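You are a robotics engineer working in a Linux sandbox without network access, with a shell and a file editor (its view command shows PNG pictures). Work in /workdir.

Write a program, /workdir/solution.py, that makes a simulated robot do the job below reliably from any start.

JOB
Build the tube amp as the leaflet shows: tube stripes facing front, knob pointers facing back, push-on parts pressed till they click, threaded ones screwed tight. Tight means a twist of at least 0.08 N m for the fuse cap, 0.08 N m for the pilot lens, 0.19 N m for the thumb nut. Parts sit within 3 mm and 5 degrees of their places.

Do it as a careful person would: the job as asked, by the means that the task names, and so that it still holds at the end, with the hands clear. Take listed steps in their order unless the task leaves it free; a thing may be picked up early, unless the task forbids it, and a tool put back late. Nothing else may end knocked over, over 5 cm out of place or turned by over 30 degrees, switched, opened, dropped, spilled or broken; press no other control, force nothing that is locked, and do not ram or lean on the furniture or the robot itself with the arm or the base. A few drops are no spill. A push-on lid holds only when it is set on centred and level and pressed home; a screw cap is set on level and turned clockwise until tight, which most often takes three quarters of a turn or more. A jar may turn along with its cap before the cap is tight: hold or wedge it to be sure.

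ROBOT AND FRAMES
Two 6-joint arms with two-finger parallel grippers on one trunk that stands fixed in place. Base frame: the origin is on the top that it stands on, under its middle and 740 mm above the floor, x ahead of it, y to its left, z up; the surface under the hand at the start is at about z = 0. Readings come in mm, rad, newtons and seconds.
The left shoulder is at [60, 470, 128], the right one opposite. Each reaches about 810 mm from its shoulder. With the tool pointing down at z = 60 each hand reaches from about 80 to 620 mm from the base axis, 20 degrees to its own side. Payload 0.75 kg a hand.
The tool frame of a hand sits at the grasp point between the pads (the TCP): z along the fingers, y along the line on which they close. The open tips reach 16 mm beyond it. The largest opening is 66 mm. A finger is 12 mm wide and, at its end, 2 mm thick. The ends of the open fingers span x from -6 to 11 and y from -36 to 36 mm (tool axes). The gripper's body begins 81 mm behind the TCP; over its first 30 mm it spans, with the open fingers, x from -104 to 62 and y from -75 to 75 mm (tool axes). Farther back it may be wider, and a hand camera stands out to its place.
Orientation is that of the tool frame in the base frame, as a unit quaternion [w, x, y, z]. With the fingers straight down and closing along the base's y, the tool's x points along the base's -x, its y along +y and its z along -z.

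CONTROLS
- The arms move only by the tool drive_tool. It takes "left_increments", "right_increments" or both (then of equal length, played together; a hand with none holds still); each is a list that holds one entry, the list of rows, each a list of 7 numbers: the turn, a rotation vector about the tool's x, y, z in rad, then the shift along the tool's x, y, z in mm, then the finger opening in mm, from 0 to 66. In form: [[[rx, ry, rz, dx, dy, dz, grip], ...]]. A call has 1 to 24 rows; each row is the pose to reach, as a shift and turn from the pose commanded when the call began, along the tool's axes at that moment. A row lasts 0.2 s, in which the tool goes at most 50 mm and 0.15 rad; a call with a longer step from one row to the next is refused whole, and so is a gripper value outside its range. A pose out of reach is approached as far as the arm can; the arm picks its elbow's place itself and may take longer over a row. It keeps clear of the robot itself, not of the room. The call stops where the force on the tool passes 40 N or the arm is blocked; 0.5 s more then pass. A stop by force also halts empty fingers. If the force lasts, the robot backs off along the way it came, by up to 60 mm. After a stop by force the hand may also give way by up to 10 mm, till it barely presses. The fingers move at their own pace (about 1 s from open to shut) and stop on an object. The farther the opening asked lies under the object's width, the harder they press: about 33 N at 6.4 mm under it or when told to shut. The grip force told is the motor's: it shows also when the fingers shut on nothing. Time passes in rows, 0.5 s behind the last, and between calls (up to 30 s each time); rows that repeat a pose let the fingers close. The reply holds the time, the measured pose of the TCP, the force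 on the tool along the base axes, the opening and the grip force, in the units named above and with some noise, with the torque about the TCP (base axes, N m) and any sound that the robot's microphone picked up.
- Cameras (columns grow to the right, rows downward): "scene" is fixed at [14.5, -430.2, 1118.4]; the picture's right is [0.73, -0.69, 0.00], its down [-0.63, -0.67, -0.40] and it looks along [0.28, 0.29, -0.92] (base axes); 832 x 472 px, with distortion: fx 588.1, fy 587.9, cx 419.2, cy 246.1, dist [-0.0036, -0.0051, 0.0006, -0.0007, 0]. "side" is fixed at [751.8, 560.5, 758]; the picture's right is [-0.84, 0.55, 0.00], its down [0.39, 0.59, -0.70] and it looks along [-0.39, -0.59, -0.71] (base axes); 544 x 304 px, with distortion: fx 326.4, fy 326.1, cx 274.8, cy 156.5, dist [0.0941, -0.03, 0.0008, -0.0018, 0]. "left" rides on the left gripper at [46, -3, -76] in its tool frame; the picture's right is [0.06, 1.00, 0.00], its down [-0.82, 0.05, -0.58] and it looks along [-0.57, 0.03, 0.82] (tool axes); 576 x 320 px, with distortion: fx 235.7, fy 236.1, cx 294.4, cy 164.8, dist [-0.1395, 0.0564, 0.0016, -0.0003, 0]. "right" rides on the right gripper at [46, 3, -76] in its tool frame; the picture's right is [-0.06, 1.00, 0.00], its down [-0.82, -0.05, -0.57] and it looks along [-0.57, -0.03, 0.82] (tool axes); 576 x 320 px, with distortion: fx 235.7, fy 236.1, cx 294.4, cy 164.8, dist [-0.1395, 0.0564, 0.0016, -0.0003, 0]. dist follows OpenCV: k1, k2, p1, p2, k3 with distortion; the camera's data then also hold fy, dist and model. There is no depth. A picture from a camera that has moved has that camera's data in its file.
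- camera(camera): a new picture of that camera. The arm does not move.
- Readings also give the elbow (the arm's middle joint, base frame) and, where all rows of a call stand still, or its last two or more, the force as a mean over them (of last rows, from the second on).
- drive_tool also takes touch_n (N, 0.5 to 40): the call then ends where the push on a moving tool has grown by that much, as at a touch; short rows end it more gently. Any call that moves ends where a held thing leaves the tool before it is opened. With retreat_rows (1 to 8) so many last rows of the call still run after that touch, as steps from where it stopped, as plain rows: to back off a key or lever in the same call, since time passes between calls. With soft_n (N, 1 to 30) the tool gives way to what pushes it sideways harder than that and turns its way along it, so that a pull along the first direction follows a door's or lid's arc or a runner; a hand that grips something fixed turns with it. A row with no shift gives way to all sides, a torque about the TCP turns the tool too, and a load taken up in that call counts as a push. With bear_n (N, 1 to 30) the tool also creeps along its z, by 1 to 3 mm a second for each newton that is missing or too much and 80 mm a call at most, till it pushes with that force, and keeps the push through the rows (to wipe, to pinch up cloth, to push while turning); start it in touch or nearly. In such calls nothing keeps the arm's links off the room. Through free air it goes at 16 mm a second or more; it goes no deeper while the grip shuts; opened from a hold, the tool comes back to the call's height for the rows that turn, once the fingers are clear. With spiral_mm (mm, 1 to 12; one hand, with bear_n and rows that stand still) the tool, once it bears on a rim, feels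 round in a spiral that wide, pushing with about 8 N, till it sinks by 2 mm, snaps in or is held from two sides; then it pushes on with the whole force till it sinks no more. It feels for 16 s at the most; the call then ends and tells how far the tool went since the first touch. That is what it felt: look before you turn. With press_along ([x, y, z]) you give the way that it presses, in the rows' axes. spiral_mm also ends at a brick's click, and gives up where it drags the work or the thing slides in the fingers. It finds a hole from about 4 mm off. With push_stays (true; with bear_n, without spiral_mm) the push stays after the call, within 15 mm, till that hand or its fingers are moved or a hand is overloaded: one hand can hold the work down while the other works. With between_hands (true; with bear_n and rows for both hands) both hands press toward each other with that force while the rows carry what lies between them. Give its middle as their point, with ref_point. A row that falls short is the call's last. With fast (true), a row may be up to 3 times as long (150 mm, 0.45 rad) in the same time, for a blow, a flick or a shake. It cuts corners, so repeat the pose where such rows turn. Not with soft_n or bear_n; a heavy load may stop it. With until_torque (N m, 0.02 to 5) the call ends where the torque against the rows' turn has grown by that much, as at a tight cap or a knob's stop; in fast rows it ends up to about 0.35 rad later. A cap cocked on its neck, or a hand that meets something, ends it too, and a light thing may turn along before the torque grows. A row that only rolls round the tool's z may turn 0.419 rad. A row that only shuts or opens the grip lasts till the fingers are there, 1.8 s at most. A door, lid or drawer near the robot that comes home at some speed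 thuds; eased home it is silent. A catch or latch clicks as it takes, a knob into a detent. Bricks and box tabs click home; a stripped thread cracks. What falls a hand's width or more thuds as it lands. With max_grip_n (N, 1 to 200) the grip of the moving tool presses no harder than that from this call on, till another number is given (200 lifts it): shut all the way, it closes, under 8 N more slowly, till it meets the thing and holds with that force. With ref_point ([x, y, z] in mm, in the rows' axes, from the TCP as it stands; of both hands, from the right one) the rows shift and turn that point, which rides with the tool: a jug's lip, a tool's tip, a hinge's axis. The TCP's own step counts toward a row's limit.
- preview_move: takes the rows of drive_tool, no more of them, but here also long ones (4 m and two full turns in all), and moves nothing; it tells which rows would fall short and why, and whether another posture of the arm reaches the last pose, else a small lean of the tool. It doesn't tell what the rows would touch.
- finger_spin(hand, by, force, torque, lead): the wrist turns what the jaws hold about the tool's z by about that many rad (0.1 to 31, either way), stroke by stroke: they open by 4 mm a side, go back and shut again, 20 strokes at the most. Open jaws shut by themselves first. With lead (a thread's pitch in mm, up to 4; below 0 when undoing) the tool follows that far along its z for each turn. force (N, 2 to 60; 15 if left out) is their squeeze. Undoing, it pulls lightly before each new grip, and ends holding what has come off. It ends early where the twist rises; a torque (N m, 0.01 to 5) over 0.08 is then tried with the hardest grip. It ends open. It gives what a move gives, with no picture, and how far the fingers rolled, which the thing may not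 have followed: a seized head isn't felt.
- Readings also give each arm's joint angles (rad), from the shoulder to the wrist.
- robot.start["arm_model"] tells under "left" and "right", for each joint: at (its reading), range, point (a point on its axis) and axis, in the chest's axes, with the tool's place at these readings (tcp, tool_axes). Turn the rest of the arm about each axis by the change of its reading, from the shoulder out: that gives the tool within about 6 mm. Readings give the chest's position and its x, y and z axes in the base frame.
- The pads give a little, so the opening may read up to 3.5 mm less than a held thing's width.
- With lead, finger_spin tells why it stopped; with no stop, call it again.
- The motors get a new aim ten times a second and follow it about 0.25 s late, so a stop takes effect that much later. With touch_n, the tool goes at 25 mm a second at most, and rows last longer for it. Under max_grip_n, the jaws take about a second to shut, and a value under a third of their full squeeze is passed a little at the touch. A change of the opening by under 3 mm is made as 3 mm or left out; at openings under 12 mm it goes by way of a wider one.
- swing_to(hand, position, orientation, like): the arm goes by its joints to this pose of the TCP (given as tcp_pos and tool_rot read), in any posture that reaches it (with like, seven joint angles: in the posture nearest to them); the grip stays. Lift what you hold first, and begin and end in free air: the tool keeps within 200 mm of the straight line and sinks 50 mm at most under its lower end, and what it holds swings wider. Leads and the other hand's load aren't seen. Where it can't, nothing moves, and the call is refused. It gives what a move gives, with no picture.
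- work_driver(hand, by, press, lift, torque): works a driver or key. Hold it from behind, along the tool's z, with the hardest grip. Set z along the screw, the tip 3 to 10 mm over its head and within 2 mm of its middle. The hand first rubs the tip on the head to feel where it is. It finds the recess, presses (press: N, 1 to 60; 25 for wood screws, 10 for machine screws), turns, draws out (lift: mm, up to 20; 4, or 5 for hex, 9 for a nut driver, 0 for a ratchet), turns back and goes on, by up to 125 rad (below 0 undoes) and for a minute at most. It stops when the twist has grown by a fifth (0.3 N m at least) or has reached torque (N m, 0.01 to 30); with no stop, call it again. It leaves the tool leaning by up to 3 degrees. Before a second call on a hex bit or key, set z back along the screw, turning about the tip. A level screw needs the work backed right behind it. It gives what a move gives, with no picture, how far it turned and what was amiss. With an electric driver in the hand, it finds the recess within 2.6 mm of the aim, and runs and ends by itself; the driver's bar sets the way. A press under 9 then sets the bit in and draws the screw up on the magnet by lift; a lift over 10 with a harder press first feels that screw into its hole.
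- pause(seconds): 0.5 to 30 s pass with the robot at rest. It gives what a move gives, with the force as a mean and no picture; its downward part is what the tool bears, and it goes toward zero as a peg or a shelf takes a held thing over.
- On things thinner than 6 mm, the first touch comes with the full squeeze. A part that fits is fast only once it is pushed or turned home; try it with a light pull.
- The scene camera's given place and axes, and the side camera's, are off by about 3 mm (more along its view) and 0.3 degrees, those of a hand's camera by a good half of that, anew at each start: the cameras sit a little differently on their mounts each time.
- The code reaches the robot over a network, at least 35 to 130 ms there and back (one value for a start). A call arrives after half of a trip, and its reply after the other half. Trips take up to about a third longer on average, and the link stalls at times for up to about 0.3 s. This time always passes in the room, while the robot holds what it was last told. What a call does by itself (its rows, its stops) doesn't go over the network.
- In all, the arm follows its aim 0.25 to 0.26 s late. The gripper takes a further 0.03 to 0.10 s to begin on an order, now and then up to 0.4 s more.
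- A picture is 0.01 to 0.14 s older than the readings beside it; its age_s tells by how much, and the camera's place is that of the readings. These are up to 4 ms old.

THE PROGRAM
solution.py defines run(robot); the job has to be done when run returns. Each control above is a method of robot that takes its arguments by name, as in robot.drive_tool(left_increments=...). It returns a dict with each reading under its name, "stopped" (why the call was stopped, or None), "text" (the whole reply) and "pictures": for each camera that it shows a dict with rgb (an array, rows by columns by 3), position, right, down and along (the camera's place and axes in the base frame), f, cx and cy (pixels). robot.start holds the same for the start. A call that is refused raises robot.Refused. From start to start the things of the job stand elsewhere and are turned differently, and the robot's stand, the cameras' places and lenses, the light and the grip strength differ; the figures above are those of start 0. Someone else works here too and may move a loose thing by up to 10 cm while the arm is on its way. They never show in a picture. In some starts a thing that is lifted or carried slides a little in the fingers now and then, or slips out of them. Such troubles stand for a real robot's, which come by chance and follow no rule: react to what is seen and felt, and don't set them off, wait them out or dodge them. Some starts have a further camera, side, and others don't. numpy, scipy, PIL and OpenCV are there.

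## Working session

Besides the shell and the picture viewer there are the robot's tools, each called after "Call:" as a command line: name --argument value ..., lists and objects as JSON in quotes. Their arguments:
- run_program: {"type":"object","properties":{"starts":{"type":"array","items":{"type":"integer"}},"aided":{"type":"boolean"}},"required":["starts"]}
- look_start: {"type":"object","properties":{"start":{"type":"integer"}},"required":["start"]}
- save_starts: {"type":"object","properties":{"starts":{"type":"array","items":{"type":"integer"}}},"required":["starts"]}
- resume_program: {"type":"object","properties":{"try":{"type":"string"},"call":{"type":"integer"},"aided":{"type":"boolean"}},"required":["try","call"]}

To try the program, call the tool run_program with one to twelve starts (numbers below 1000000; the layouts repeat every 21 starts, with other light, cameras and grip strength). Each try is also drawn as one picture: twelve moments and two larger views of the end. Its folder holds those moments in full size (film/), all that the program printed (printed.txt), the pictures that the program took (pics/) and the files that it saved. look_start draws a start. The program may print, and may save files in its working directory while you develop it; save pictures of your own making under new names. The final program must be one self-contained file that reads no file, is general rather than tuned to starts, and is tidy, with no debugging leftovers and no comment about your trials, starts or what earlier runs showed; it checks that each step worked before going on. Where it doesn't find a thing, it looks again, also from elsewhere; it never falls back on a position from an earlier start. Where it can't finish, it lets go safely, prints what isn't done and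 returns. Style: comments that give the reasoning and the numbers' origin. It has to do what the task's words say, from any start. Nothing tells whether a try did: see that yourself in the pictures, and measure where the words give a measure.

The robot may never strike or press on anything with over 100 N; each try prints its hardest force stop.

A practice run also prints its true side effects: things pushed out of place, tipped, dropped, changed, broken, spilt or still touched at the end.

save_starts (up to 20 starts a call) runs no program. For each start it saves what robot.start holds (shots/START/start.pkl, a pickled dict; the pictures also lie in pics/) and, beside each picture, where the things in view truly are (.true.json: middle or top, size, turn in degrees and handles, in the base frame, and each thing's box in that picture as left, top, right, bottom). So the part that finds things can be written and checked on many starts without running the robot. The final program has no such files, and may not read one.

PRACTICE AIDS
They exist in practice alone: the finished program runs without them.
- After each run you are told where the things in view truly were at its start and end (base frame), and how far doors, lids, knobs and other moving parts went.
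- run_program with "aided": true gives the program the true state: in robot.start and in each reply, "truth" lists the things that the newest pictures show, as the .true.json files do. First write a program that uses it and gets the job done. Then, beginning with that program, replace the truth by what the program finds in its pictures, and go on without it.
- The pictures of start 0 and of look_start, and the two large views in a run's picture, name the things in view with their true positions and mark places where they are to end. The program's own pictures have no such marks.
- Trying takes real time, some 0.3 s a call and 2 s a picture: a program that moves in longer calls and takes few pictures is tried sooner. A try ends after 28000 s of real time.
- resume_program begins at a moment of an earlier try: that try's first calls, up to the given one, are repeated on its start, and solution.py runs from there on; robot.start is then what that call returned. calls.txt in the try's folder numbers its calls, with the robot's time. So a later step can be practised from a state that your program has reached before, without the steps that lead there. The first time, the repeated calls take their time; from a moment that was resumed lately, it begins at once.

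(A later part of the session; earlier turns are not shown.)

Call:
run_program --starts '[0,3,5,8,9,10,11,15,16,17,19,20]' --aided true

```text
start 0: the program ran to its end; ended at 582 s after 218 calls; force stops 0; side effects: none; picture: runs/023_start0/film.png
truly, at the start (base frame, mm): amp chassis middle [307.0, -47.0, 90.0], turned 5.0 degrees; tube guard middle [351.0, -458.0, 24.0], turned -1.0 degrees; small tube middle [244.0, 307.0, 38.0], turned -90.0 degrees; tube shield middle [435.0, 213.0, 23.0], turned -47.0 degrees; small tube middle [244.0, 245.0, 38.0], turned -90.0 degrees; tube shield middle [427.0, 325.0, 23.0], turned 166.0 degrees; small tube middle [244.0, 183.0, 38.0], turned -90.0 degrees; tube shield middle [372.0, 183.0, 39.0], turned -90.0 degrees; power tube middle [308.0, 245.0, 56.0], turned -65.0 degrees; power tube middle [308.0, 183.0, 56.0], turned -125.0 degrees; rectifier tube middle [308.0, 307.0, 52.0], turned -75.0 degrees; filter capacitor middle [398.0, 279.0, 22.0], turned 79.0 degrees; filter capacitor middle [432.0, 157.0, 22.0], turned 144.0 degrees; amp knob middle [257.0, -329.0, 17.0], turned -141.0 degrees; amp knob middle [317.0, -330.0, 17.0], turned -61.0 degrees; amp knob middle [377.0, -330.0, 17.0], turned -21.0 degrees
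truly, at the end (base frame, mm): amp chassis middle [307.0, -47.0, 90.0], turned 5.0 degrees; tube guard middle [351.0, -458.0, 24.0], turned -1.0 degrees; small tube middle [244.0, 307.0, 38.0], turned -90.0 degrees; tube shield middle [435.0, 213.0, 23.0], turned -47.0 degrees; small tube middle [244.0, 245.0, 38.0], turned -90.0 degrees; tube shield middle [427.0, 325.0, 23.0], turned 166.0 degrees; small tube middle [244.0, 183.0, 38.0], turned -90.0 degrees; tube shield middle [372.0, 183.0, 39.0], turned -90.0 degrees; power tube middle [308.0, 245.0, 56.0], turned -65.0 degrees; power tube middle [308.0, 183.0, 56.0], turned -125.0 degrees; rectifier tube middle [308.0, 307.0, 52.0], turned -75.0 degrees; filter capacitor middle [398.0, 279.0, 22.0], turned 79.0 degrees; filter capacitor middle [432.0, 157.0, 22.0], turned 144.0 degrees; amp knob middle [257.0, -329.0, 17.0], turned -141.0 degrees; amp knob middle [317.0, -330.0, 17.0], turned -61.0 degrees; amp knob middle [377.0, -330.0, 17.0], turned -21.0 degrees
views 43 t 1027 parts 19
1296

start 3: the simulator could not run this start; take another

start 5: the program ran to its end; ended at 615 s after 223 calls; force stops 1, the hardest at 47 N; side effects: none; picture: runs/023_start5/film.png
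truly, at the start (base frame, mm): amp chassis middle [300.0, -33.0, 90.0], turned -15.0 degrees; tube guard middle [330.0, -447.0, 24.0], turned -2.0 degrees; small tube middle [244.0, 307.0, 38.0], turned -90.0 degrees; tube shield middle [432.0, 234.0, 23.0], turned 95.0 degrees; small tube middle [244.0, 245.0, 38.0], turned -90.0 degrees; tube shield middle [372.0, 245.0, 39.0], turned -90.0 degrees; small tube middle [244.0, 183.0, 38.0], turned -90.0 degrees; tube shield middle [372.0, 183.0, 39.0], turned -90.0 degrees; power tube middle [308.0, 245.0, 56.0], turned -65.0 degrees; power tube middle [308.0, 183.0, 56.0], turned -125.0 degrees; rectifier tube middle [308.0, 307.0, 52.0], turned -75.0 degrees; filter capacitor middle [425.0, 415.0, 14.0], turned -85.0 degrees; filter capacitor middle [486.0, 190.0, 19.0], turned 55.0 degrees; amp knob middle [240.0, -316.0, 17.0], turned -142.0 degrees; amp knob middle [300.0, -318.0, 17.0], turned -62.0 degrees; amp knob middle [360.0, -320.0, 17.0], turned -22.0 degrees
truly, at the end (base frame, mm): amp chassis middle [300.0, -33.0, 90.0], turned -15.0 degrees; tube guard middle [330.0, -447.0, 24.0], turned -2.0 degrees; small tube middle [242.0, 307.0, 38.0], turned -90.0 degrees; tube shield middle [430.0, 236.0, 23.0], turned 97.0 degrees; small tube middle [242.0, 245.0, 38.0], turned -90.0 degrees; tube shield middle [370.0, 245.0, 39.0], turned -90.0 degrees; small tube middle [243.0, 183.0, 38.0], turned -90.0 degrees; tube shield middle [371.0, 183.0, 39.0], turned -90.0 degrees; power tube middle [306.0, 245.0, 56.0], turned -65.0 degrees; power tube middle [307.0, 183.0, 56.0], turned -125.0 degrees; rectifier tube middle [306.0, 307.0, 52.0], turned -73.0 degrees; filter capacitor middle [425.0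, 415.0, 14.0], turned -85.0 degrees; filter capacitor middle [487.0, 193.0, 19.0], turned 56.0 degrees; amp knob middle [240.0, -316.0, 17.0], turned -142.0 degrees; amp knob middle [300.0, -318.0, 17.0], turned -62.0 degrees; amp knob middle [360.0, -320.0, 17.0], turned -22.0 degrees
views 44 t 1050 parts 19
power tube@[304. 186.  70.] ax[  1.   1. 100.] the power tube is not where it seemed to be
rectifier@[305. 310.  65.] ax[ -3.   0. 100.] the rectifier is not where it seemed to be
1326

start 8: the program ran to its end; ended at 570 s after 203 calls; force stops 0; side effects: none; picture: runs/023_start8/film.png
truly, at the start (base frame, mm): amp chassis middle [307.0, -80.0, 90.0], turned -84.0 degrees; tube guard middle [351.0, -466.0, 24.0], turned 2.0 degrees; small tube middle [244.0, 307.0, 38.0], turned -90.0 degrees; tube shield middle [440.0, 323.0, 23.0], turned -79.0 degrees; small tube middle [244.0, 245.0, 38.0], turned -90.0 degrees; tube shield middle [379.0, 288.0, 23.0], turned -47.0 degrees; small tube middle [244.0, 183.0, 38.0], turned -90.0 degrees; tube shield middle [426.0, 161.0, 23.0], turned 75.0 degrees; power tube middle [308.0, 245.0, 56.0], turned -65.0 degrees; power tube middle [308.0, 183.0, 56.0], turned -125.0 degrees; rectifier tube middle [308.0, 307.0, 52.0], turned -75.0 degrees; filter capacitor middle [494.0, 151.0, 14.0], turned 9.0 degrees; filter capacitor middle [457.0, 236.0, 22.0], turned -95.0 degrees; amp knob middle [251.0, -342.0, 17.0], turned -138.0 degrees; amp knob middle [311.0, -339.0, 17.0], turned -58.0 degrees; amp knob middle [371.0, -337.0, 17.0], turned -18.0 degrees
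truly, at the end (base frame, mm): amp chassis middle [307.0, -80.0, 90.0], turned -84.0 degrees; tube guard middle [351.0, -466.0, 24.0], turned 2.0 degrees; small tube middle [244.0, 307.0, 38.0], turned -90.0 degrees; tube shield middle [440.0, 323.0, 23.0], turned -79.0 degrees; small tube middle [244.0, 245.0, 38.0], turned -90.0 degrees; tube shield middle [379.0, 288.0, 23.0], turned -47.0 degrees; small tube middle [244.0, 183.0, 38.0], turned -90.0 degrees; tube shield middle [426.0, 161.0, 23.0], turned 75.0 degrees; power tube middle [308.0, 245.0, 56.0], turned -65.0 degrees; power tube middle [308.0, 183.0, 56.0], turned -125.0 degrees; rectifier tube middle [308.0, 307.0, 52.0], turned -75.0 degrees; filter capacitor middle [494.0, 151.0, 14.0], turned 9.0 degrees; filter capacitor middle [457.0, 236.0, 22.0], turned -95.0 degrees; amp knob middle [251.0, -342.0, 17.0], turned -138.0 degrees; amp knob middle [311.0, -339.0, 17.0], turned -58.0 degrees; amp knob middle [371.0, -337.0, 17.0], turned -18.0 degrees
views 43 t 1042 parts 19
fuse cap@[ 494. -308.    1.] ax[ 14.  -7. -99.] the fuse cap is not where it seemed to be
pilot lens@[ 384. -401.   15.] ax[  7. -18. -98.] the pilot lens is not where it seemed to be
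1278

start 9: the program did not end by itself; ended at 285 s after 118 calls; force stops 0; side effects: none; picture: runs/023_start9/film.png
truly, at the start (base frame, mm): amp chassis middle [320.0, -44.0, 90.0], turned -169.0 degrees; tube guard middle [340.0, -455.0, 24.0], turned 0.0 degrees; small tube middle [231.0, 309.0, 38.0], turned -87.0 degrees; tube shield middle [376.0, 325.0, 23.0], turned 129.0 degrees; small tube middle [234.0, 247.0, 38.0], turned -87.0 degrees; tube shield middle [359.0, 199.0, 23.0], turned 9.0 degrees; small tube middle [237.0, 185.0, 38.0], turned -87.0 degrees; tube shield middle [436.0, 165.0, 23.0], turned -96.0 degrees; power tube middle [298.0, 250.0, 56.0], turned -62.0 degrees; power tube middle [301.0, 188.0, 56.0], turned -122.0 degrees; rectifier tube middle [294.0, 312.0, 52.0], turned -72.0 degrees; filter capacitor middle [438.0, 341.0, 22.0], turned 146.0 degrees; filter capacitor middle [429.0, 272.0, 22.0], turned 82.0 degrees; amp knob middle [250.0, -318.0, 17.0], turned -69.0 degrees; amp knob middle [305.0, -327.0, 17.0], turned -60.0 degrees; amp knob middle [365.0, -327.0, 17.0], turned -20.0 degrees
truly, at the end (base frame, mm): amp chassis middle [320.0, -44.0, 90.0], turned -169.0 degrees; tube guard middle [340.0, -455.0, 24.0], turned 0.0 degrees; small tube middle [231.0, 309.0, 38.0], turned -87.0 degrees; tube shield middle [376.0, 325.0, 23.0], turned 129.0 degrees; small tube middle [234.0, 247.0, 38.0], turned -87.0 degrees; tube shield middle [359.0, 199.0, 23.0], turned 9.0 degrees; small tube middle [237.0, 185.0, 38.0], turned -87.0 degrees; tube shield middle [436.0, 165.0, 23.0], turned -96.0 degrees; power tube middle [298.0, 250.0, 56.0], turned -62.0 degrees; power tube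 middle [301.0, 188.0, 56.0], turned -122.0 degrees; rectifier tube middle [294.0, 312.0, 52.0], turned -72.0 degrees; filter capacitor middle [438.0, 341.0, 22.0], turned 146.0 degrees; filter capacitor middle [429.0, 272.0, 22.0], turned 82.0 degrees; amp knob middle [250.0, -318.0, 17.0], turned -69.0 degrees; amp knob middle [305.0, -327.0, 17.0], turned -60.0 degrees; amp knob middle [365.0, -327.0, 17.0], turned -20.0 degrees

start 10: the program ran to its end; ended at 514 s after 178 calls; force stops 0; side effects: none; picture: runs/023_start10/film.png
truly, at the start (base frame, mm): amp chassis middle [295.0, -51.0, 90.0], turned 9.0 degrees; tube guard middle [340.0, -455.0, 24.0], turned 0.0 degrees; small tube middle [244.0, 307.0, 38.0], turned -90.0 degrees; tube shield middle [372.0, 307.0, 39.0], turned -90.0 degrees; small tube middle [244.0, 245.0, 38.0], turned -90.0 degrees; tube shield middle [481.0, 441.0, 15.0], turned 72.0 degrees; small tube middle [244.0, 183.0, 38.0], turned -90.0 degrees; tube shield middle [418.0, 157.0, 23.0], turned 164.0 degrees; power tube middle [308.0, 245.0, 56.0], turned -65.0 degrees; power tube middle [308.0, 183.0, 56.0], turned -125.0 degrees; rectifier tube middle [308.0, 307.0, 52.0], turned -75.0 degrees; filter capacitor middle [355.0, 236.0, 22.0], turned 166.0 degrees; filter capacitor middle [522.0, 114.0, 14.0], turned 145.0 degrees; amp knob middle [229.0, -311.0, 17.0], turned 32.0 degrees; amp knob middle [305.0, -327.0, 17.0], turned -60.0 degrees; amp knob middle [365.0, -327.0, 17.0], turned -20.0 degrees
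truly, at the end (base frame, mm): amp chassis middle [295.0, -51.0, 90.0], turned 9.0 degrees; tube guard middle [340.0, -455.0, 24.0], turned 0.0 degrees; small tube middle [244.0, 307.0, 38.0], turned -90.0 degrees; tube shield middle [372.0, 307.0, 39.0], turned -90.0 degrees; small tube middle [244.0, 245.0, 38.0], turned -90.0 degrees; tube shield middle [481.0, 441.0, 15.0], turned 72.0 degrees; small tube middle [244.0, 183.0, 38.0], turned -90.0 degrees; tube shield middle [418.0, 157.0, 23.0], turned 164.0 degrees; power tube middle [308.0, 245.0, 56.0], turned -65.0 degrees; power tube middle [308.0, 183.0, 56.0], turned -125.0 degrees; rectifier tube middle [308.0, 307.0, 52.0], turned -75.0 degrees; filter capacitor middle [355.0, 236.0, 22.0], turned 166.0 degrees; filter capacitor middle [522.0, 114.0, 14.0], turned 145.0 degrees; amp knob middle [229.0, -311.0, 17.0], turned 32.0 degrees; amp knob middle [305.0, -327.0, 17.0], turned -60.0 degrees; amp knob middle [365.0, -327.0, 17.0], turned -20.0 degrees
views 44 t 1052 parts 19
power tube@[306. 249.  72.] ax[ -2.   3. 100.] the left arm finds no place to look from
rectifier@[306. 312.  66.] ax[  3.  -3. 100.] the left arm finds no place to look from
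shield@[370. 312.  40.] ax[ -1.   2. 100.] the left arm finds no place to look from
shield@[417. 163.  23.] ax[-30. -95.   0.] the left arm finds no place to look from
shield@[478. 447.  14.] ax[-94.  34.  -6.] the left arm finds no place to look from
small tube@[241. 312.  57.] ax[ -4.   5. 100.] the left arm finds no place to look from
1255

start 11: the program crashed; ended at 179 s after 74 calls; force stops 0; side effects: none; picture: runs/023_start11/film.png
truly, at the start (base frame, mm): amp chassis middle [313.0, -23.0, 90.0], turned -179.0 degrees; tube guard middle [341.0, -462.0, 24.0], turned 2.0 degrees; small tube middle [240.0, 314.0, 38.0], turned -92.0 degrees; tube shield middle [452.0, 339.0, 23.0], turned -82.0 degrees; small tube middle [237.0, 252.0, 38.0], turned -92.0 degrees; tube shield middle [395.0, 337.0, 23.0], turned 166.0 degrees; small tube middle [235.0, 191.0, 38.0], turned -92.0 degrees; tube shield middle [382.0, 236.0, 23.0], turned 91.0 degrees; power tube middle [301.0, 250.0, 56.0], turned -67.0 degrees; power tube middle [299.0, 188.0, 56.0], turned -127.0 degrees; rectifier tube middle [304.0, 312.0, 52.0], turned -77.0 degrees; filter capacitor middle [442.0, 165.0, 22.0], turned 81.0 degrees; filter capacitor middle [441.0, 255.0, 22.0], turned 150.0 degrees; amp knob middle [241.0, -337.0, 17.0], turned -138.0 degrees; amp knob middle [301.0, -335.0, 17.0], turned -58.0 degrees; amp knob middle [361.0, -333.0, 17.0], turned -18.0 degrees
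truly, at the end (base frame, mm): amp chassis middle [313.0, -23.0, 90.0], turned -179.0 degrees; tube guard middle [341.0, -462.0, 24.0], turned 2.0 degrees; small tube middle [240.0, 314.0, 38.0], turned -92.0 degrees; tube shield middle [452.0, 339.0, 23.0], turned -82.0 degrees; small tube middle [237.0, 252.0, 38.0], turned -92.0 degrees; tube shield middle [395.0, 337.0, 23.0], turned 166.0 degrees; small tube middle [235.0, 191.0, 38.0], turned -92.0 degrees; tube shield middle [382.0, 236.0, 23.0], turned 91.0 degrees; power tube middle [301.0, 250.0, 56.0], turned -67.0 degrees; power tube middle [299.0, 188.0, 56.0], turned -127.0 degrees; rectifier tube middle [304.0, 312.0, 52.0], turned -77.0 degrees; filter capacitor middle [442.0, 165.0, 22.0], turned 81.0 degrees; filter capacitor middle [441.0, 255.0, 22.0], turned 150.0 degrees; amp knob middle [241.0, -337.0, 17.0], turned -138.0 degrees; amp knob middle [301.0, -335.0, 17.0], turned -58.0 degrees; amp knob middle [361.0, -333.0, 17.0], turned -18.0 degrees
Traceback (most recent call last):
  File "solution.py", line 1408, in run
    c.get_to_know();SNAP.append(state(c));print('views',len(LOG),'t',round(time.time()-t),'parts',len(c.parts))
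    ~~~~~~~~~~~~~^^
  File "solution.py", line 1254, in get_to_know
    fresh = self.calibrate(arm) + self.survey(arm, FIELD_X, ys)
            ~~~~~~~~~~~~~~^^^^^
  File "solution.py", line 1217, in calibrate
    views.append(self.look_from_best(arm, joints, 0.4 * np.array(news)))
                 ~~~~~~~~~~~~~~~~~~~^^^^^^^^^^^^^^^^^^^^^^^^^^^^^^^^^^^
  File "solution.py", line 1175, in look_from_best
    raise Trouble(f"the {arm.side} arm finds no place to look from")
<run_path>.Trouble: the right arm finds no place to look from

start 15: the program did not end by itself; ended at 279 s after 120 calls; force stops 0; side effects: none; picture: runs/023_start15/film.png
truly, at the start (base frame, mm): amp chassis middle [305.0, -60.0, 90.0], turned 0.0 degrees; tube guard middle [340.0, -455.0, 24.0], turned 0.0 degrees; small tube middle [240.0, 307.0, 38.0], turned -90.0 degrees; tube shield middle [432.0, 158.0, 23.0], turned -75.0 degrees; small tube middle [240.0, 245.0, 38.0], turned -90.0 degrees; tube shield middle [368.0, 244.0, 39.0], turned -90.0 degrees; small tube middle [240.0, 183.0, 38.0], turned -90.0 degrees; tube shield middle [368.0, 182.0, 39.0], turned -90.0 degrees; power tube middle [304.0, 244.0, 56.0], turned -65.0 degrees; power tube middle [304.0, 182.0, 56.0], turned -125.0 degrees; rectifier tube middle [304.0, 306.0, 52.0], turned -75.0 degrees; filter capacitor middle [358.0, 324.0, 22.0], turned -32.0 degrees; filter capacitor middle [432.0, 213.0, 46.0], turned -90.0 degrees; amp knob middle [245.0, -327.0, 17.0], turned -140.0 degrees; amp knob middle [305.0, -327.0, 17.0], turned -60.0 degrees; amp knob middle [365.0, -327.0, 17.0], turned -20.0 degrees
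truly, at the end (base frame, mm): amp chassis middle [305.0, -60.0, 90.0], turned 0.0 degrees; tube guard middle [340.0, -455.0, 24.0], turned 0.0 degrees; small tube middle [240.0, 307.0, 38.0], turned -90.0 degrees; tube shield middle [432.0, 158.0, 23.0], turned -75.0 degrees; small tube middle [240.0, 245.0, 38.0], turned -90.0 degrees; tube shield middle [368.0, 244.0, 39.0], turned -90.0 degrees; small tube middle [240.0, 183.0, 38.0], turned -90.0 degrees; tube shield middle [368.0, 182.0, 39.0], turned -90.0 degrees; power tube middle [304.0, 244.0, 56.0], turned -65.0 degrees; power tube middle [304.0, 182.0, 56.0], turned -125.0 degrees; rectifier tube middle [304.0, 306.0, 52.0], turned -75.0 degrees; filter capacitor middle [358.0, 324.0, 22.0], turned -32.0 degrees; filter capacitor middle [432.0, 213.0, 46.0], turned -90.0 degrees; amp knob middle [245.0, -327.0, 17.0], turned -140.0 degrees; amp knob middle [305.0, -327.0, 17.0], turned -60.0 degrees; amp knob middle [365.0, -327.0, 17.0], turned -20.0 degrees

start 16: the simulator could not run this start; take another

start 17: the simulator could not run this start; take another

start 19: the simulator could not run this start; take another

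start 20: the program crashed; ended at 23 s after 7 calls; force stops 0; side effects: none; picture: runs/023_start20/film.png
truly, at the start (base frame, mm): amp chassis middle [286.0, -33.0, 90.0], turned 14.0 degrees; tube guard middle [340.0, -405.0, 24.0], turned 0.0 degrees; small tube middle [229.0, 360.0, 38.0], turned -90.0 degrees; tube shield middle [378.0, 515.0, 15.0], turned 75.0 degrees; small tube middle [229.0, 298.0, 38.0], turned -90.0 degrees; tube shield middle [352.0, 237.0, 23.0], turned -113.0 degrees; small tube middle [229.0, 236.0, 38.0], turned -90.0 degrees; tube shield middle [419.0, 313.0, 23.0], turned -174.0 degrees; power tube middle [293.0, 298.0, 56.0], turned -65.0 degrees; power tube middle [293.0, 236.0, 56.0], turned -125.0 degrees; rectifier tube middle [293.0, 360.0, 52.0], turned -75.0 degrees; filter capacitor middle [366.0, 142.0, 14.0], turned 41.0 degrees; filter capacitor middle [423.0, 393.0, 22.0], turned -56.0 degrees; amp knob middle [245.0, -277.0, 17.0], turned -140.0 degrees; amp knob middle [305.0, -277.0, 17.0], turned -60.0 degrees; amp knob middle [365.0, -277.0, 17.0], turned -20.0 degrees
truly, at the end (base frame, mm): amp chassis middle [286.0, -33.0, 90.0], turned 14.0 degrees; tube guard middle [340.0, -405.0, 24.0], turned 0.0 degrees; small tube middle [229.0, 360.0, 38.0], turned -90.0 degrees; tube shield middle [378.0, 515.0, 15.0], turned 75.0 degrees; small tube middle [229.0, 298.0, 38.0], turned -90.0 degrees; tube shield middle [352.0, 237.0, 23.0], turned -113.0 degrees; small tube middle [229.0, 236.0, 38.0], turned -90.0 degrees; tube shield middle [419.0, 313.0, 23.0], turned -174.0 degrees; power tube middle [293.0, 298.0, 56.0], turned -65.0 degrees; power tube middle [293.0, 236.0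, 56.0], turned -125.0 degrees; rectifier tube middle [293.0, 360.0, 52.0], turned -75.0 degrees; filter capacitor middle [366.0, 142.0, 14.0], turned 41.0 degrees; filter capacitor middle [423.0, 393.0, 22.0], turned -56.0 degrees; amp knob middle [245.0, -277.0, 17.0], turned -140.0 degrees; amp knob middle [305.0, -277.0, 17.0], turned -60.0 degrees; amp knob middle [365.0, -277.0, 17.0], turned -20.0 degrees
Traceback (most recent call last):
  File "solution.py", line 1408, in run
    c.get_to_know();SNAP.append(state(c));print('views',len(LOG),'t',round(time.time()-t),'parts',len(c.parts))
    ~~~~~~~~~~~~~^^
  File "solution.py", line 1254, in get_to_know
    fresh = self.calibrate(arm) + self.survey(arm, FIELD_X, ys)
            ~~~~~~~~~~~~~~^^^^^
  File "solution.py", line 1217, in calibrate
    views.append(self.look_from_best(arm, joints, 0.4 * np.array(news)))
                 ~~~~~~~~~~~~~~~~~~~^^^^^^^^^^^^^^^^^^^^^^^^^^^^^^^^^^^
  File "solution.py", line 1175, in look_from_best
    raise Trouble(f"the {arm.side} arm finds no place to look from")
<run_path>.Trouble: the left arm finds no place to look from
```

```bash
cd /workdir; ls; wc -l src/*.py x/*.py
```

```text
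ba.py
ba2.pkl
ba2.py
body.py
build.py
cal.pkl
cal2.pkl
cam0.py
chassis_p.pkl
core.py
dv.py
em.py
kin0.py
lib0.py
old
pics
poses.pkl
pr.sh
runs
sheet.py
shots
show.py
solution.py
src
start0
sv.py
t1.py
t10.py
t11.py
t12.py
t13.py
t14.py
t15.py
t16.py
t17.py
t18.py
t19.py
t2.py
t20.py
t21.py
t22.py
t23.py
t24.py
t25.py
t26.py
t27.py
t28.py
t29.py
t3.py
t30.py
t31.py
t32.py
t33.py
t4.py
t5.py
t6.py
t7.py
t8.py
t9.py
tt.py
v
x
   168 src/a_geometry.py
    89 src/b_body.py
   250 src/c_view.py
   190 src/d_shapes.py
   135 src/e_arm.py
   224 src/e_things.py
   286 src/f_cell.py
   138 x/base.py
    64 x/cal.py
    60 x/dev.py
     5 x/e1.py
    14 x/e2.py
    39 x/e3.py
    16 x/e4.py
    25 x/e5.py
    15 x/e6.py
    17 x/s1.py
    12 x/s2.py
  1747 total
```

```bash
cd /workdir; cat src/a_geometry.py src/b_body.py
```

```text
"""Builds the tube amp of the leaflet with two arms.

Units are mm, rad, N and s. A pose is a 4 x 4 matrix; "world" is the base frame as the cameras see it.
"""
import itertools
from dataclasses import dataclass, field

import cv2
import numpy as np
from scipy.linalg import block_diag
from scipy.spatial.transform import Rotation

# ------------------------------------------------------------------------------------------------
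# Geometry
# ------------------------------------------------------------------------------------------------

X, Y, Z = np.eye(3)
rad = np.radians
norm = np.linalg.norm
inv = np.linalg.inv


class Trouble(Exception):
    """A step did not work; its caller may try it again in another way."""


def unit(v):
    return v / np.maximum(norm(v, axis=-1, keepdims=True), 1e-12)


def angle_between(a, b):
    return np.arccos(np.clip((unit(a) * unit(b)).sum(-1), -1, 1))


def wrap(angle):
    return (angle + np.pi) % (2 * np.pi) - np.pi


def pose(position=(0, 0, 0), rotation=np.eye(3)):
    """One pose, or a stack of them."""
    position = np.asarray(position, float)
    out = np.zeros(np.broadcast_shapes(position.shape[:-1], rotation.shape[:-2]) + (4, 4))
    out[..., :3, :3], out[..., :3, 3], out[..., 3, 3] = rotation, position, 1
    return out


def shift(x=0.0, y=0.0, z=0.0):
    return pose(np.stack(np.broadcast_arrays(x, y, z), -1))


def rotation(vector):
    vector = np.asarray(vector, float)
    return Rotation.from_rotvec(vector.reshape(-1, 3)).as_matrix().reshape(vector.shape[:-1] + (3, 3))


def rotation_vector(matrix):
    return Rotation.from_matrix(matrix.reshape(-1, 3, 3)).as_rotvec().reshape(matrix.shape[:-2] + (3,))


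def turn(axis, angle):
    return pose(rotation=rotation(np.multiply.outer(angle, axis)))


def apply(frame, points):
    return np.asarray(points, float) @ np.swapaxes(frame[..., :3, :3], -1, -2) + frame[..., None, :3, 3]


def place_of(frame):
    return frame[..., :3, 3]


def axis_of(frame):
    return frame[..., :3, 2]


def yaw_of(frame):
    return np.arctan2(frame[..., 1, 0], frame[..., 0, 0])


def nudged(frame, twist):
    """The frame turned about its own origin and shifted, by (turn, shift) along the outer axes."""
    twist = np.asarray(twist, float)
    return pose(place_of(frame) + twist[..., 3:], rotation(twist[..., :3]) @ frame[..., :3, :3])


def twist_between(start, end):
    """The (turn, shift) for which nudged(start, ...) is end."""
    turned = rotation_vector(end[..., :3, :3] @ np.swapaxes(start[..., :3, :3], -1, -2))
    return np.concatenate([turned, place_of(end) - place_of(start)], -1)


def aligned(frame, direction):
    """The frame with its z turned onto the direction by the shortest way."""
    about = np.cross(axis_of(frame), direction)
    return nudged(frame, np.r_[unit(about) * angle_between(axis_of(frame), direction), 0, 0, 0])


def skew(v):
    return np.array([[0, -v[2], v[1]], [v[2], 0, -v[0]], [-v[1], v[0], 0]])


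def carried(offset):
    """Maps a twist at one point of a rigid body to the twist at a point that far from it."""
    out = np.eye(6)
    out[3:, :3] = -skew(offset)
    return out


def spread(degrees, mm):
    """A twist's covariance from the standard deviations of its turn and shift."""
    return np.diag(np.r_[rad(np.broadcast_to(degrees, 3)), np.broadcast_to(mm, 3)] ** 2)


@dataclass(eq=False)
class Solid:
    """A box, or a cylinder along its z, centred on its frame."""
    frame: np.ndarray
    half: np.ndarray
    round: bool = False

    def moved(self, frame):
        return Solid(frame @ self.frame, self.half, self.round)

    def local(self, points):
        return (points - place_of(self.frame)) @ self.frame[:3, :3]

    def distance(self, points):
        """Signed distance of the points from the surface."""
        p = np.abs(self.local(points))
        if self.round:
            over = np.stack([np.hypot(p[..., 0], p[..., 1]), p[..., 2]], -1) - self.half[1:]
        else:
            over = p - self.half
        return norm(np.maximum(over, 0), axis=-1) + np.minimum(over.max(-1), 0)

    def hides(self, points, eye, grow=0.0):
        """Whether the line of sight from the eye passes through the solid before it reaches each point."""
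        start, half = self.local(eye), self.half + grow
        ray = self.local(points) - start + 1e-9
        ends = np.stack([(-half - start) / ray, (half - start) / ray])
        enter, leave = ends.min(0).max(-1), ends.max(0).min(-1)
        if self.round:
            a, b = (ray[..., :2] ** 2).sum(-1), ray[..., :2] @ start[:2]
            root = np.sqrt(np.maximum(b * b - a * (start[:2] @ start[:2] - half[0] ** 2), 0))
            enter, leave = np.maximum(enter, (-b - root) / a), np.minimum(leave, (-b + root) / a)
        return (enter < leave) & (leave > 0) & ((1 - enter) * norm(ray, axis=-1) > 1.5 + 3 * max(grow, 0))


def box(xs, ys, zs):
    spans = np.array([xs, ys, zs], float)
    return Solid(pose(spans.mean(1)), np.abs(spans[:, 1] - spans[:, 0]) / 2)


def cylinder(x, y, zs, radius):
    return Solid(shift(x, y, np.mean(zs)), np.array([radius, radius, abs(zs[1] - zs[0]) / 2]), True)


def clearance(solids, centres, radii):
    """The least gap between the solids and each set of spheres (centres: ... x n x 3)."""
    flat = centres.reshape(-1, 3)
    low, high = flat.min(0, initial=1e9) - np.max(radii) - 25, flat.max(0, initial=-1e9) + np.max(radii) + 25
    gap = np.full(centres.shape[:-2], 25.0)  # larger gaps all count the same
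    for solid in solids:
        reach = np.abs(solid.frame[:3, :3]) @ solid.half
        if np.all(place_of(solid.frame) + reach > low) and np.all(place_of(solid.frame) - reach < high):
            gap = np.minimum(gap, (solid.distance(centres) - radii).min(-1))
    return gap


# ------------------------------------------------------------------------------------------------
# The arms' and hands' shape
# ------------------------------------------------------------------------------------------------

# Link lengths as in robot.start["arm_model"], taken at zero angles: the upper arm has a crank.
UPPER_ARM, CRANK, FOREARM, WRIST_TO_TCP = np.hypot(59.55, 300), np.arctan2(59.55, 300), 300.0, 199.8
JOINT_AXES = (Z, Y, Y, Z, Y, Z)
JOINT_LINKS = ((0, 0, 0), (0, 0, 0), (59.55, 0, 300), (0, 0, 200), (0, 0, 100), (0, 0, WRIST_TO_TCP))
# Inside the true ranges by about 0.12 rad, and away from the stretched elbow and the straight wrist.
JOINT_LOW = np.array([-2.0, -1.2, 0.45, -2.9, 0.22, -2.92])
JOINT_HIGH = np.array([2.0, 1.10, 2.9, 2.9, 2.08, 2.92])
HAND_DOWN = turn(Y, np.pi)
FULL_OPENING = 66.0
TIP = 16.0  # the finger tips reach this far beyond the TCP

# A finger's sections from tip to root, measured in pictures of one hand taken by the other:
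# z, x from, x to, and the inner and outer face counted from the tip's inner face.
FINGER = np.array([[16, -4, 8, 0, 2], [0, -8, 13, 1, 8], [-14, -12, 17, 2.5, 14], [-34, -20, 22, 4, 22],
                   [-55, -29, 32, 6, 27], [-78, -24, 26, 6, 27]], float)


def joint_frames(shoulder, joints):
    """The frame after each joint; the last one is the tool's."""
    frames, frame = [], pose(shoulder)
    for i, (axis, link) in enumerate(zip(JOINT_AXES, JOINT_LINKS)):
        frame = frame @ pose(link) @ turn(axis, joints[..., i])
        frames.append(frame)
    return frames


def jacobian(shoulder, joints):
    """The tool's twist for a small turn of each joint."""
    frames = joint_frames(shoulder, joints)
    axes = np.array([frame[:3, :3] @ axis for frame, axis in zip(frames, JOINT_AXES)])
    levers = place_of(frames[-1]) - np.array([place_of(frame) for frame in frames])
    return np.hstack([axes, np.cross(axes, levers)]).T


def solve_joints(shoulder, tool):
    """Joint angles for the tool's poses with the elbow up and the wrist bent down; nan where out of reach."""
    x, y, z = np.moveaxis(place_of(tool) - WRIST_TO_TCP * axis_of(tool) - shoulder, -1, 0)
    out, far = np.hypot(x, y), np.sqrt(x * x + y * y + z * z)
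    with np.errstate(invalid="ignore"):
        lift = np.arctan2(out, z) - CRANK - np.arccos((UPPER_ARM ** 2 + far ** 2 - FOREARM ** 2) / (2 * UPPER_ARM * far))
        elbow = np.pi + CRANK - np.arccos((UPPER_ARM ** 2 + FOREARM ** 2 - far ** 2) / (2 * UPPER_ARM * FOREARM))
    waist = np.arctan2(y, x)
    m = turn(Y, -np.nan_to_num(lift + elbow)) @ turn(Z, -waist) @ tool
    return np.stack([waist, lift, elbow, np.arctan2(m[..., 1, 2], m[..., 0, 2]),
                     np.arccos(np.clip(m[..., 2, 2], -1, 1)), np.arctan2(m[..., 2, 1], -m[..., 2, 0])], -1)


def joint_slack(joints):
    """How far the tightest joint is inside its working range; below zero if it is outside."""
    return np.nan_to_num(np.minimum(joints - JOINT_LOW, JOINT_HIGH - joints).min(-1), nan=-1.0)


def finger_spheres():
    """One finger, filled with spheres: rows of x, y from the inner face, z and radius."""
    rows = []
    for z in (15, 12, 8, 3, -3, -11, -21, -33, -47, -64):
        x0, x1, inner, outer = (np.interp(z, FINGER[::-1, 0], FINGER[::-1, i]) for i in range(1, 5))
        radius = (outer - inner) / 2
        count = int(np.clip(np.ceil((x1 - x0) / (2 * radius)), 3, 4))
        rows += [(x, inner + radius, z, radius) for x in np.linspace(x0 + radius, x1 - radius, count)]
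    return np.array(rows)


FINGER_SPHERES = finger_spheres()
# Rail, hand camera, camera bracket opposite it and wrist, within the task's bounds of the gripper's body.
BODY_SPHERES = np.array([(x, y, -95, 19) for x in (-22, 11) for y in np.linspace(-60, 60, 7)]
                        + [(32, 0, -86, 12), (49, 0, -85, 15), (-50, 0, -116, 18), (-66, 0, -116, 20)]
                        + [(x, y, z, 17) for x, z in ((-88, -102), (-80, -124)) for y in (-9, 9)]
                        + [(0, 0, z, 37) for z in (-125, -150, -175, -200)], float)


def hand_spheres(opening):
    """The hand as spheres in tool axes: rows of x, y, z and radius."""
    finger = FINGER_SPHERES + [0, opening / 2, 0, 0]
    return np.vstack([finger, finger * [1, -1, 1, 1], BODY_SPHERES])


def arm_spheres(shoulder, joints):
    """Centres and radii of spheres that cover the forearm and the upper arm."""
    frames = joint_frames(shoulder, joints)
    root, elbow, wrist = (place_of(frames[i])[..., None, :] for i in (1, 2, 4))
    along = np.linspace(0, 1, 8)[:, None]
    return np.concatenate([root + along * (elbow - root), elbow + along * (wrist - elbow)], -2), np.full(16, 42.0)
```

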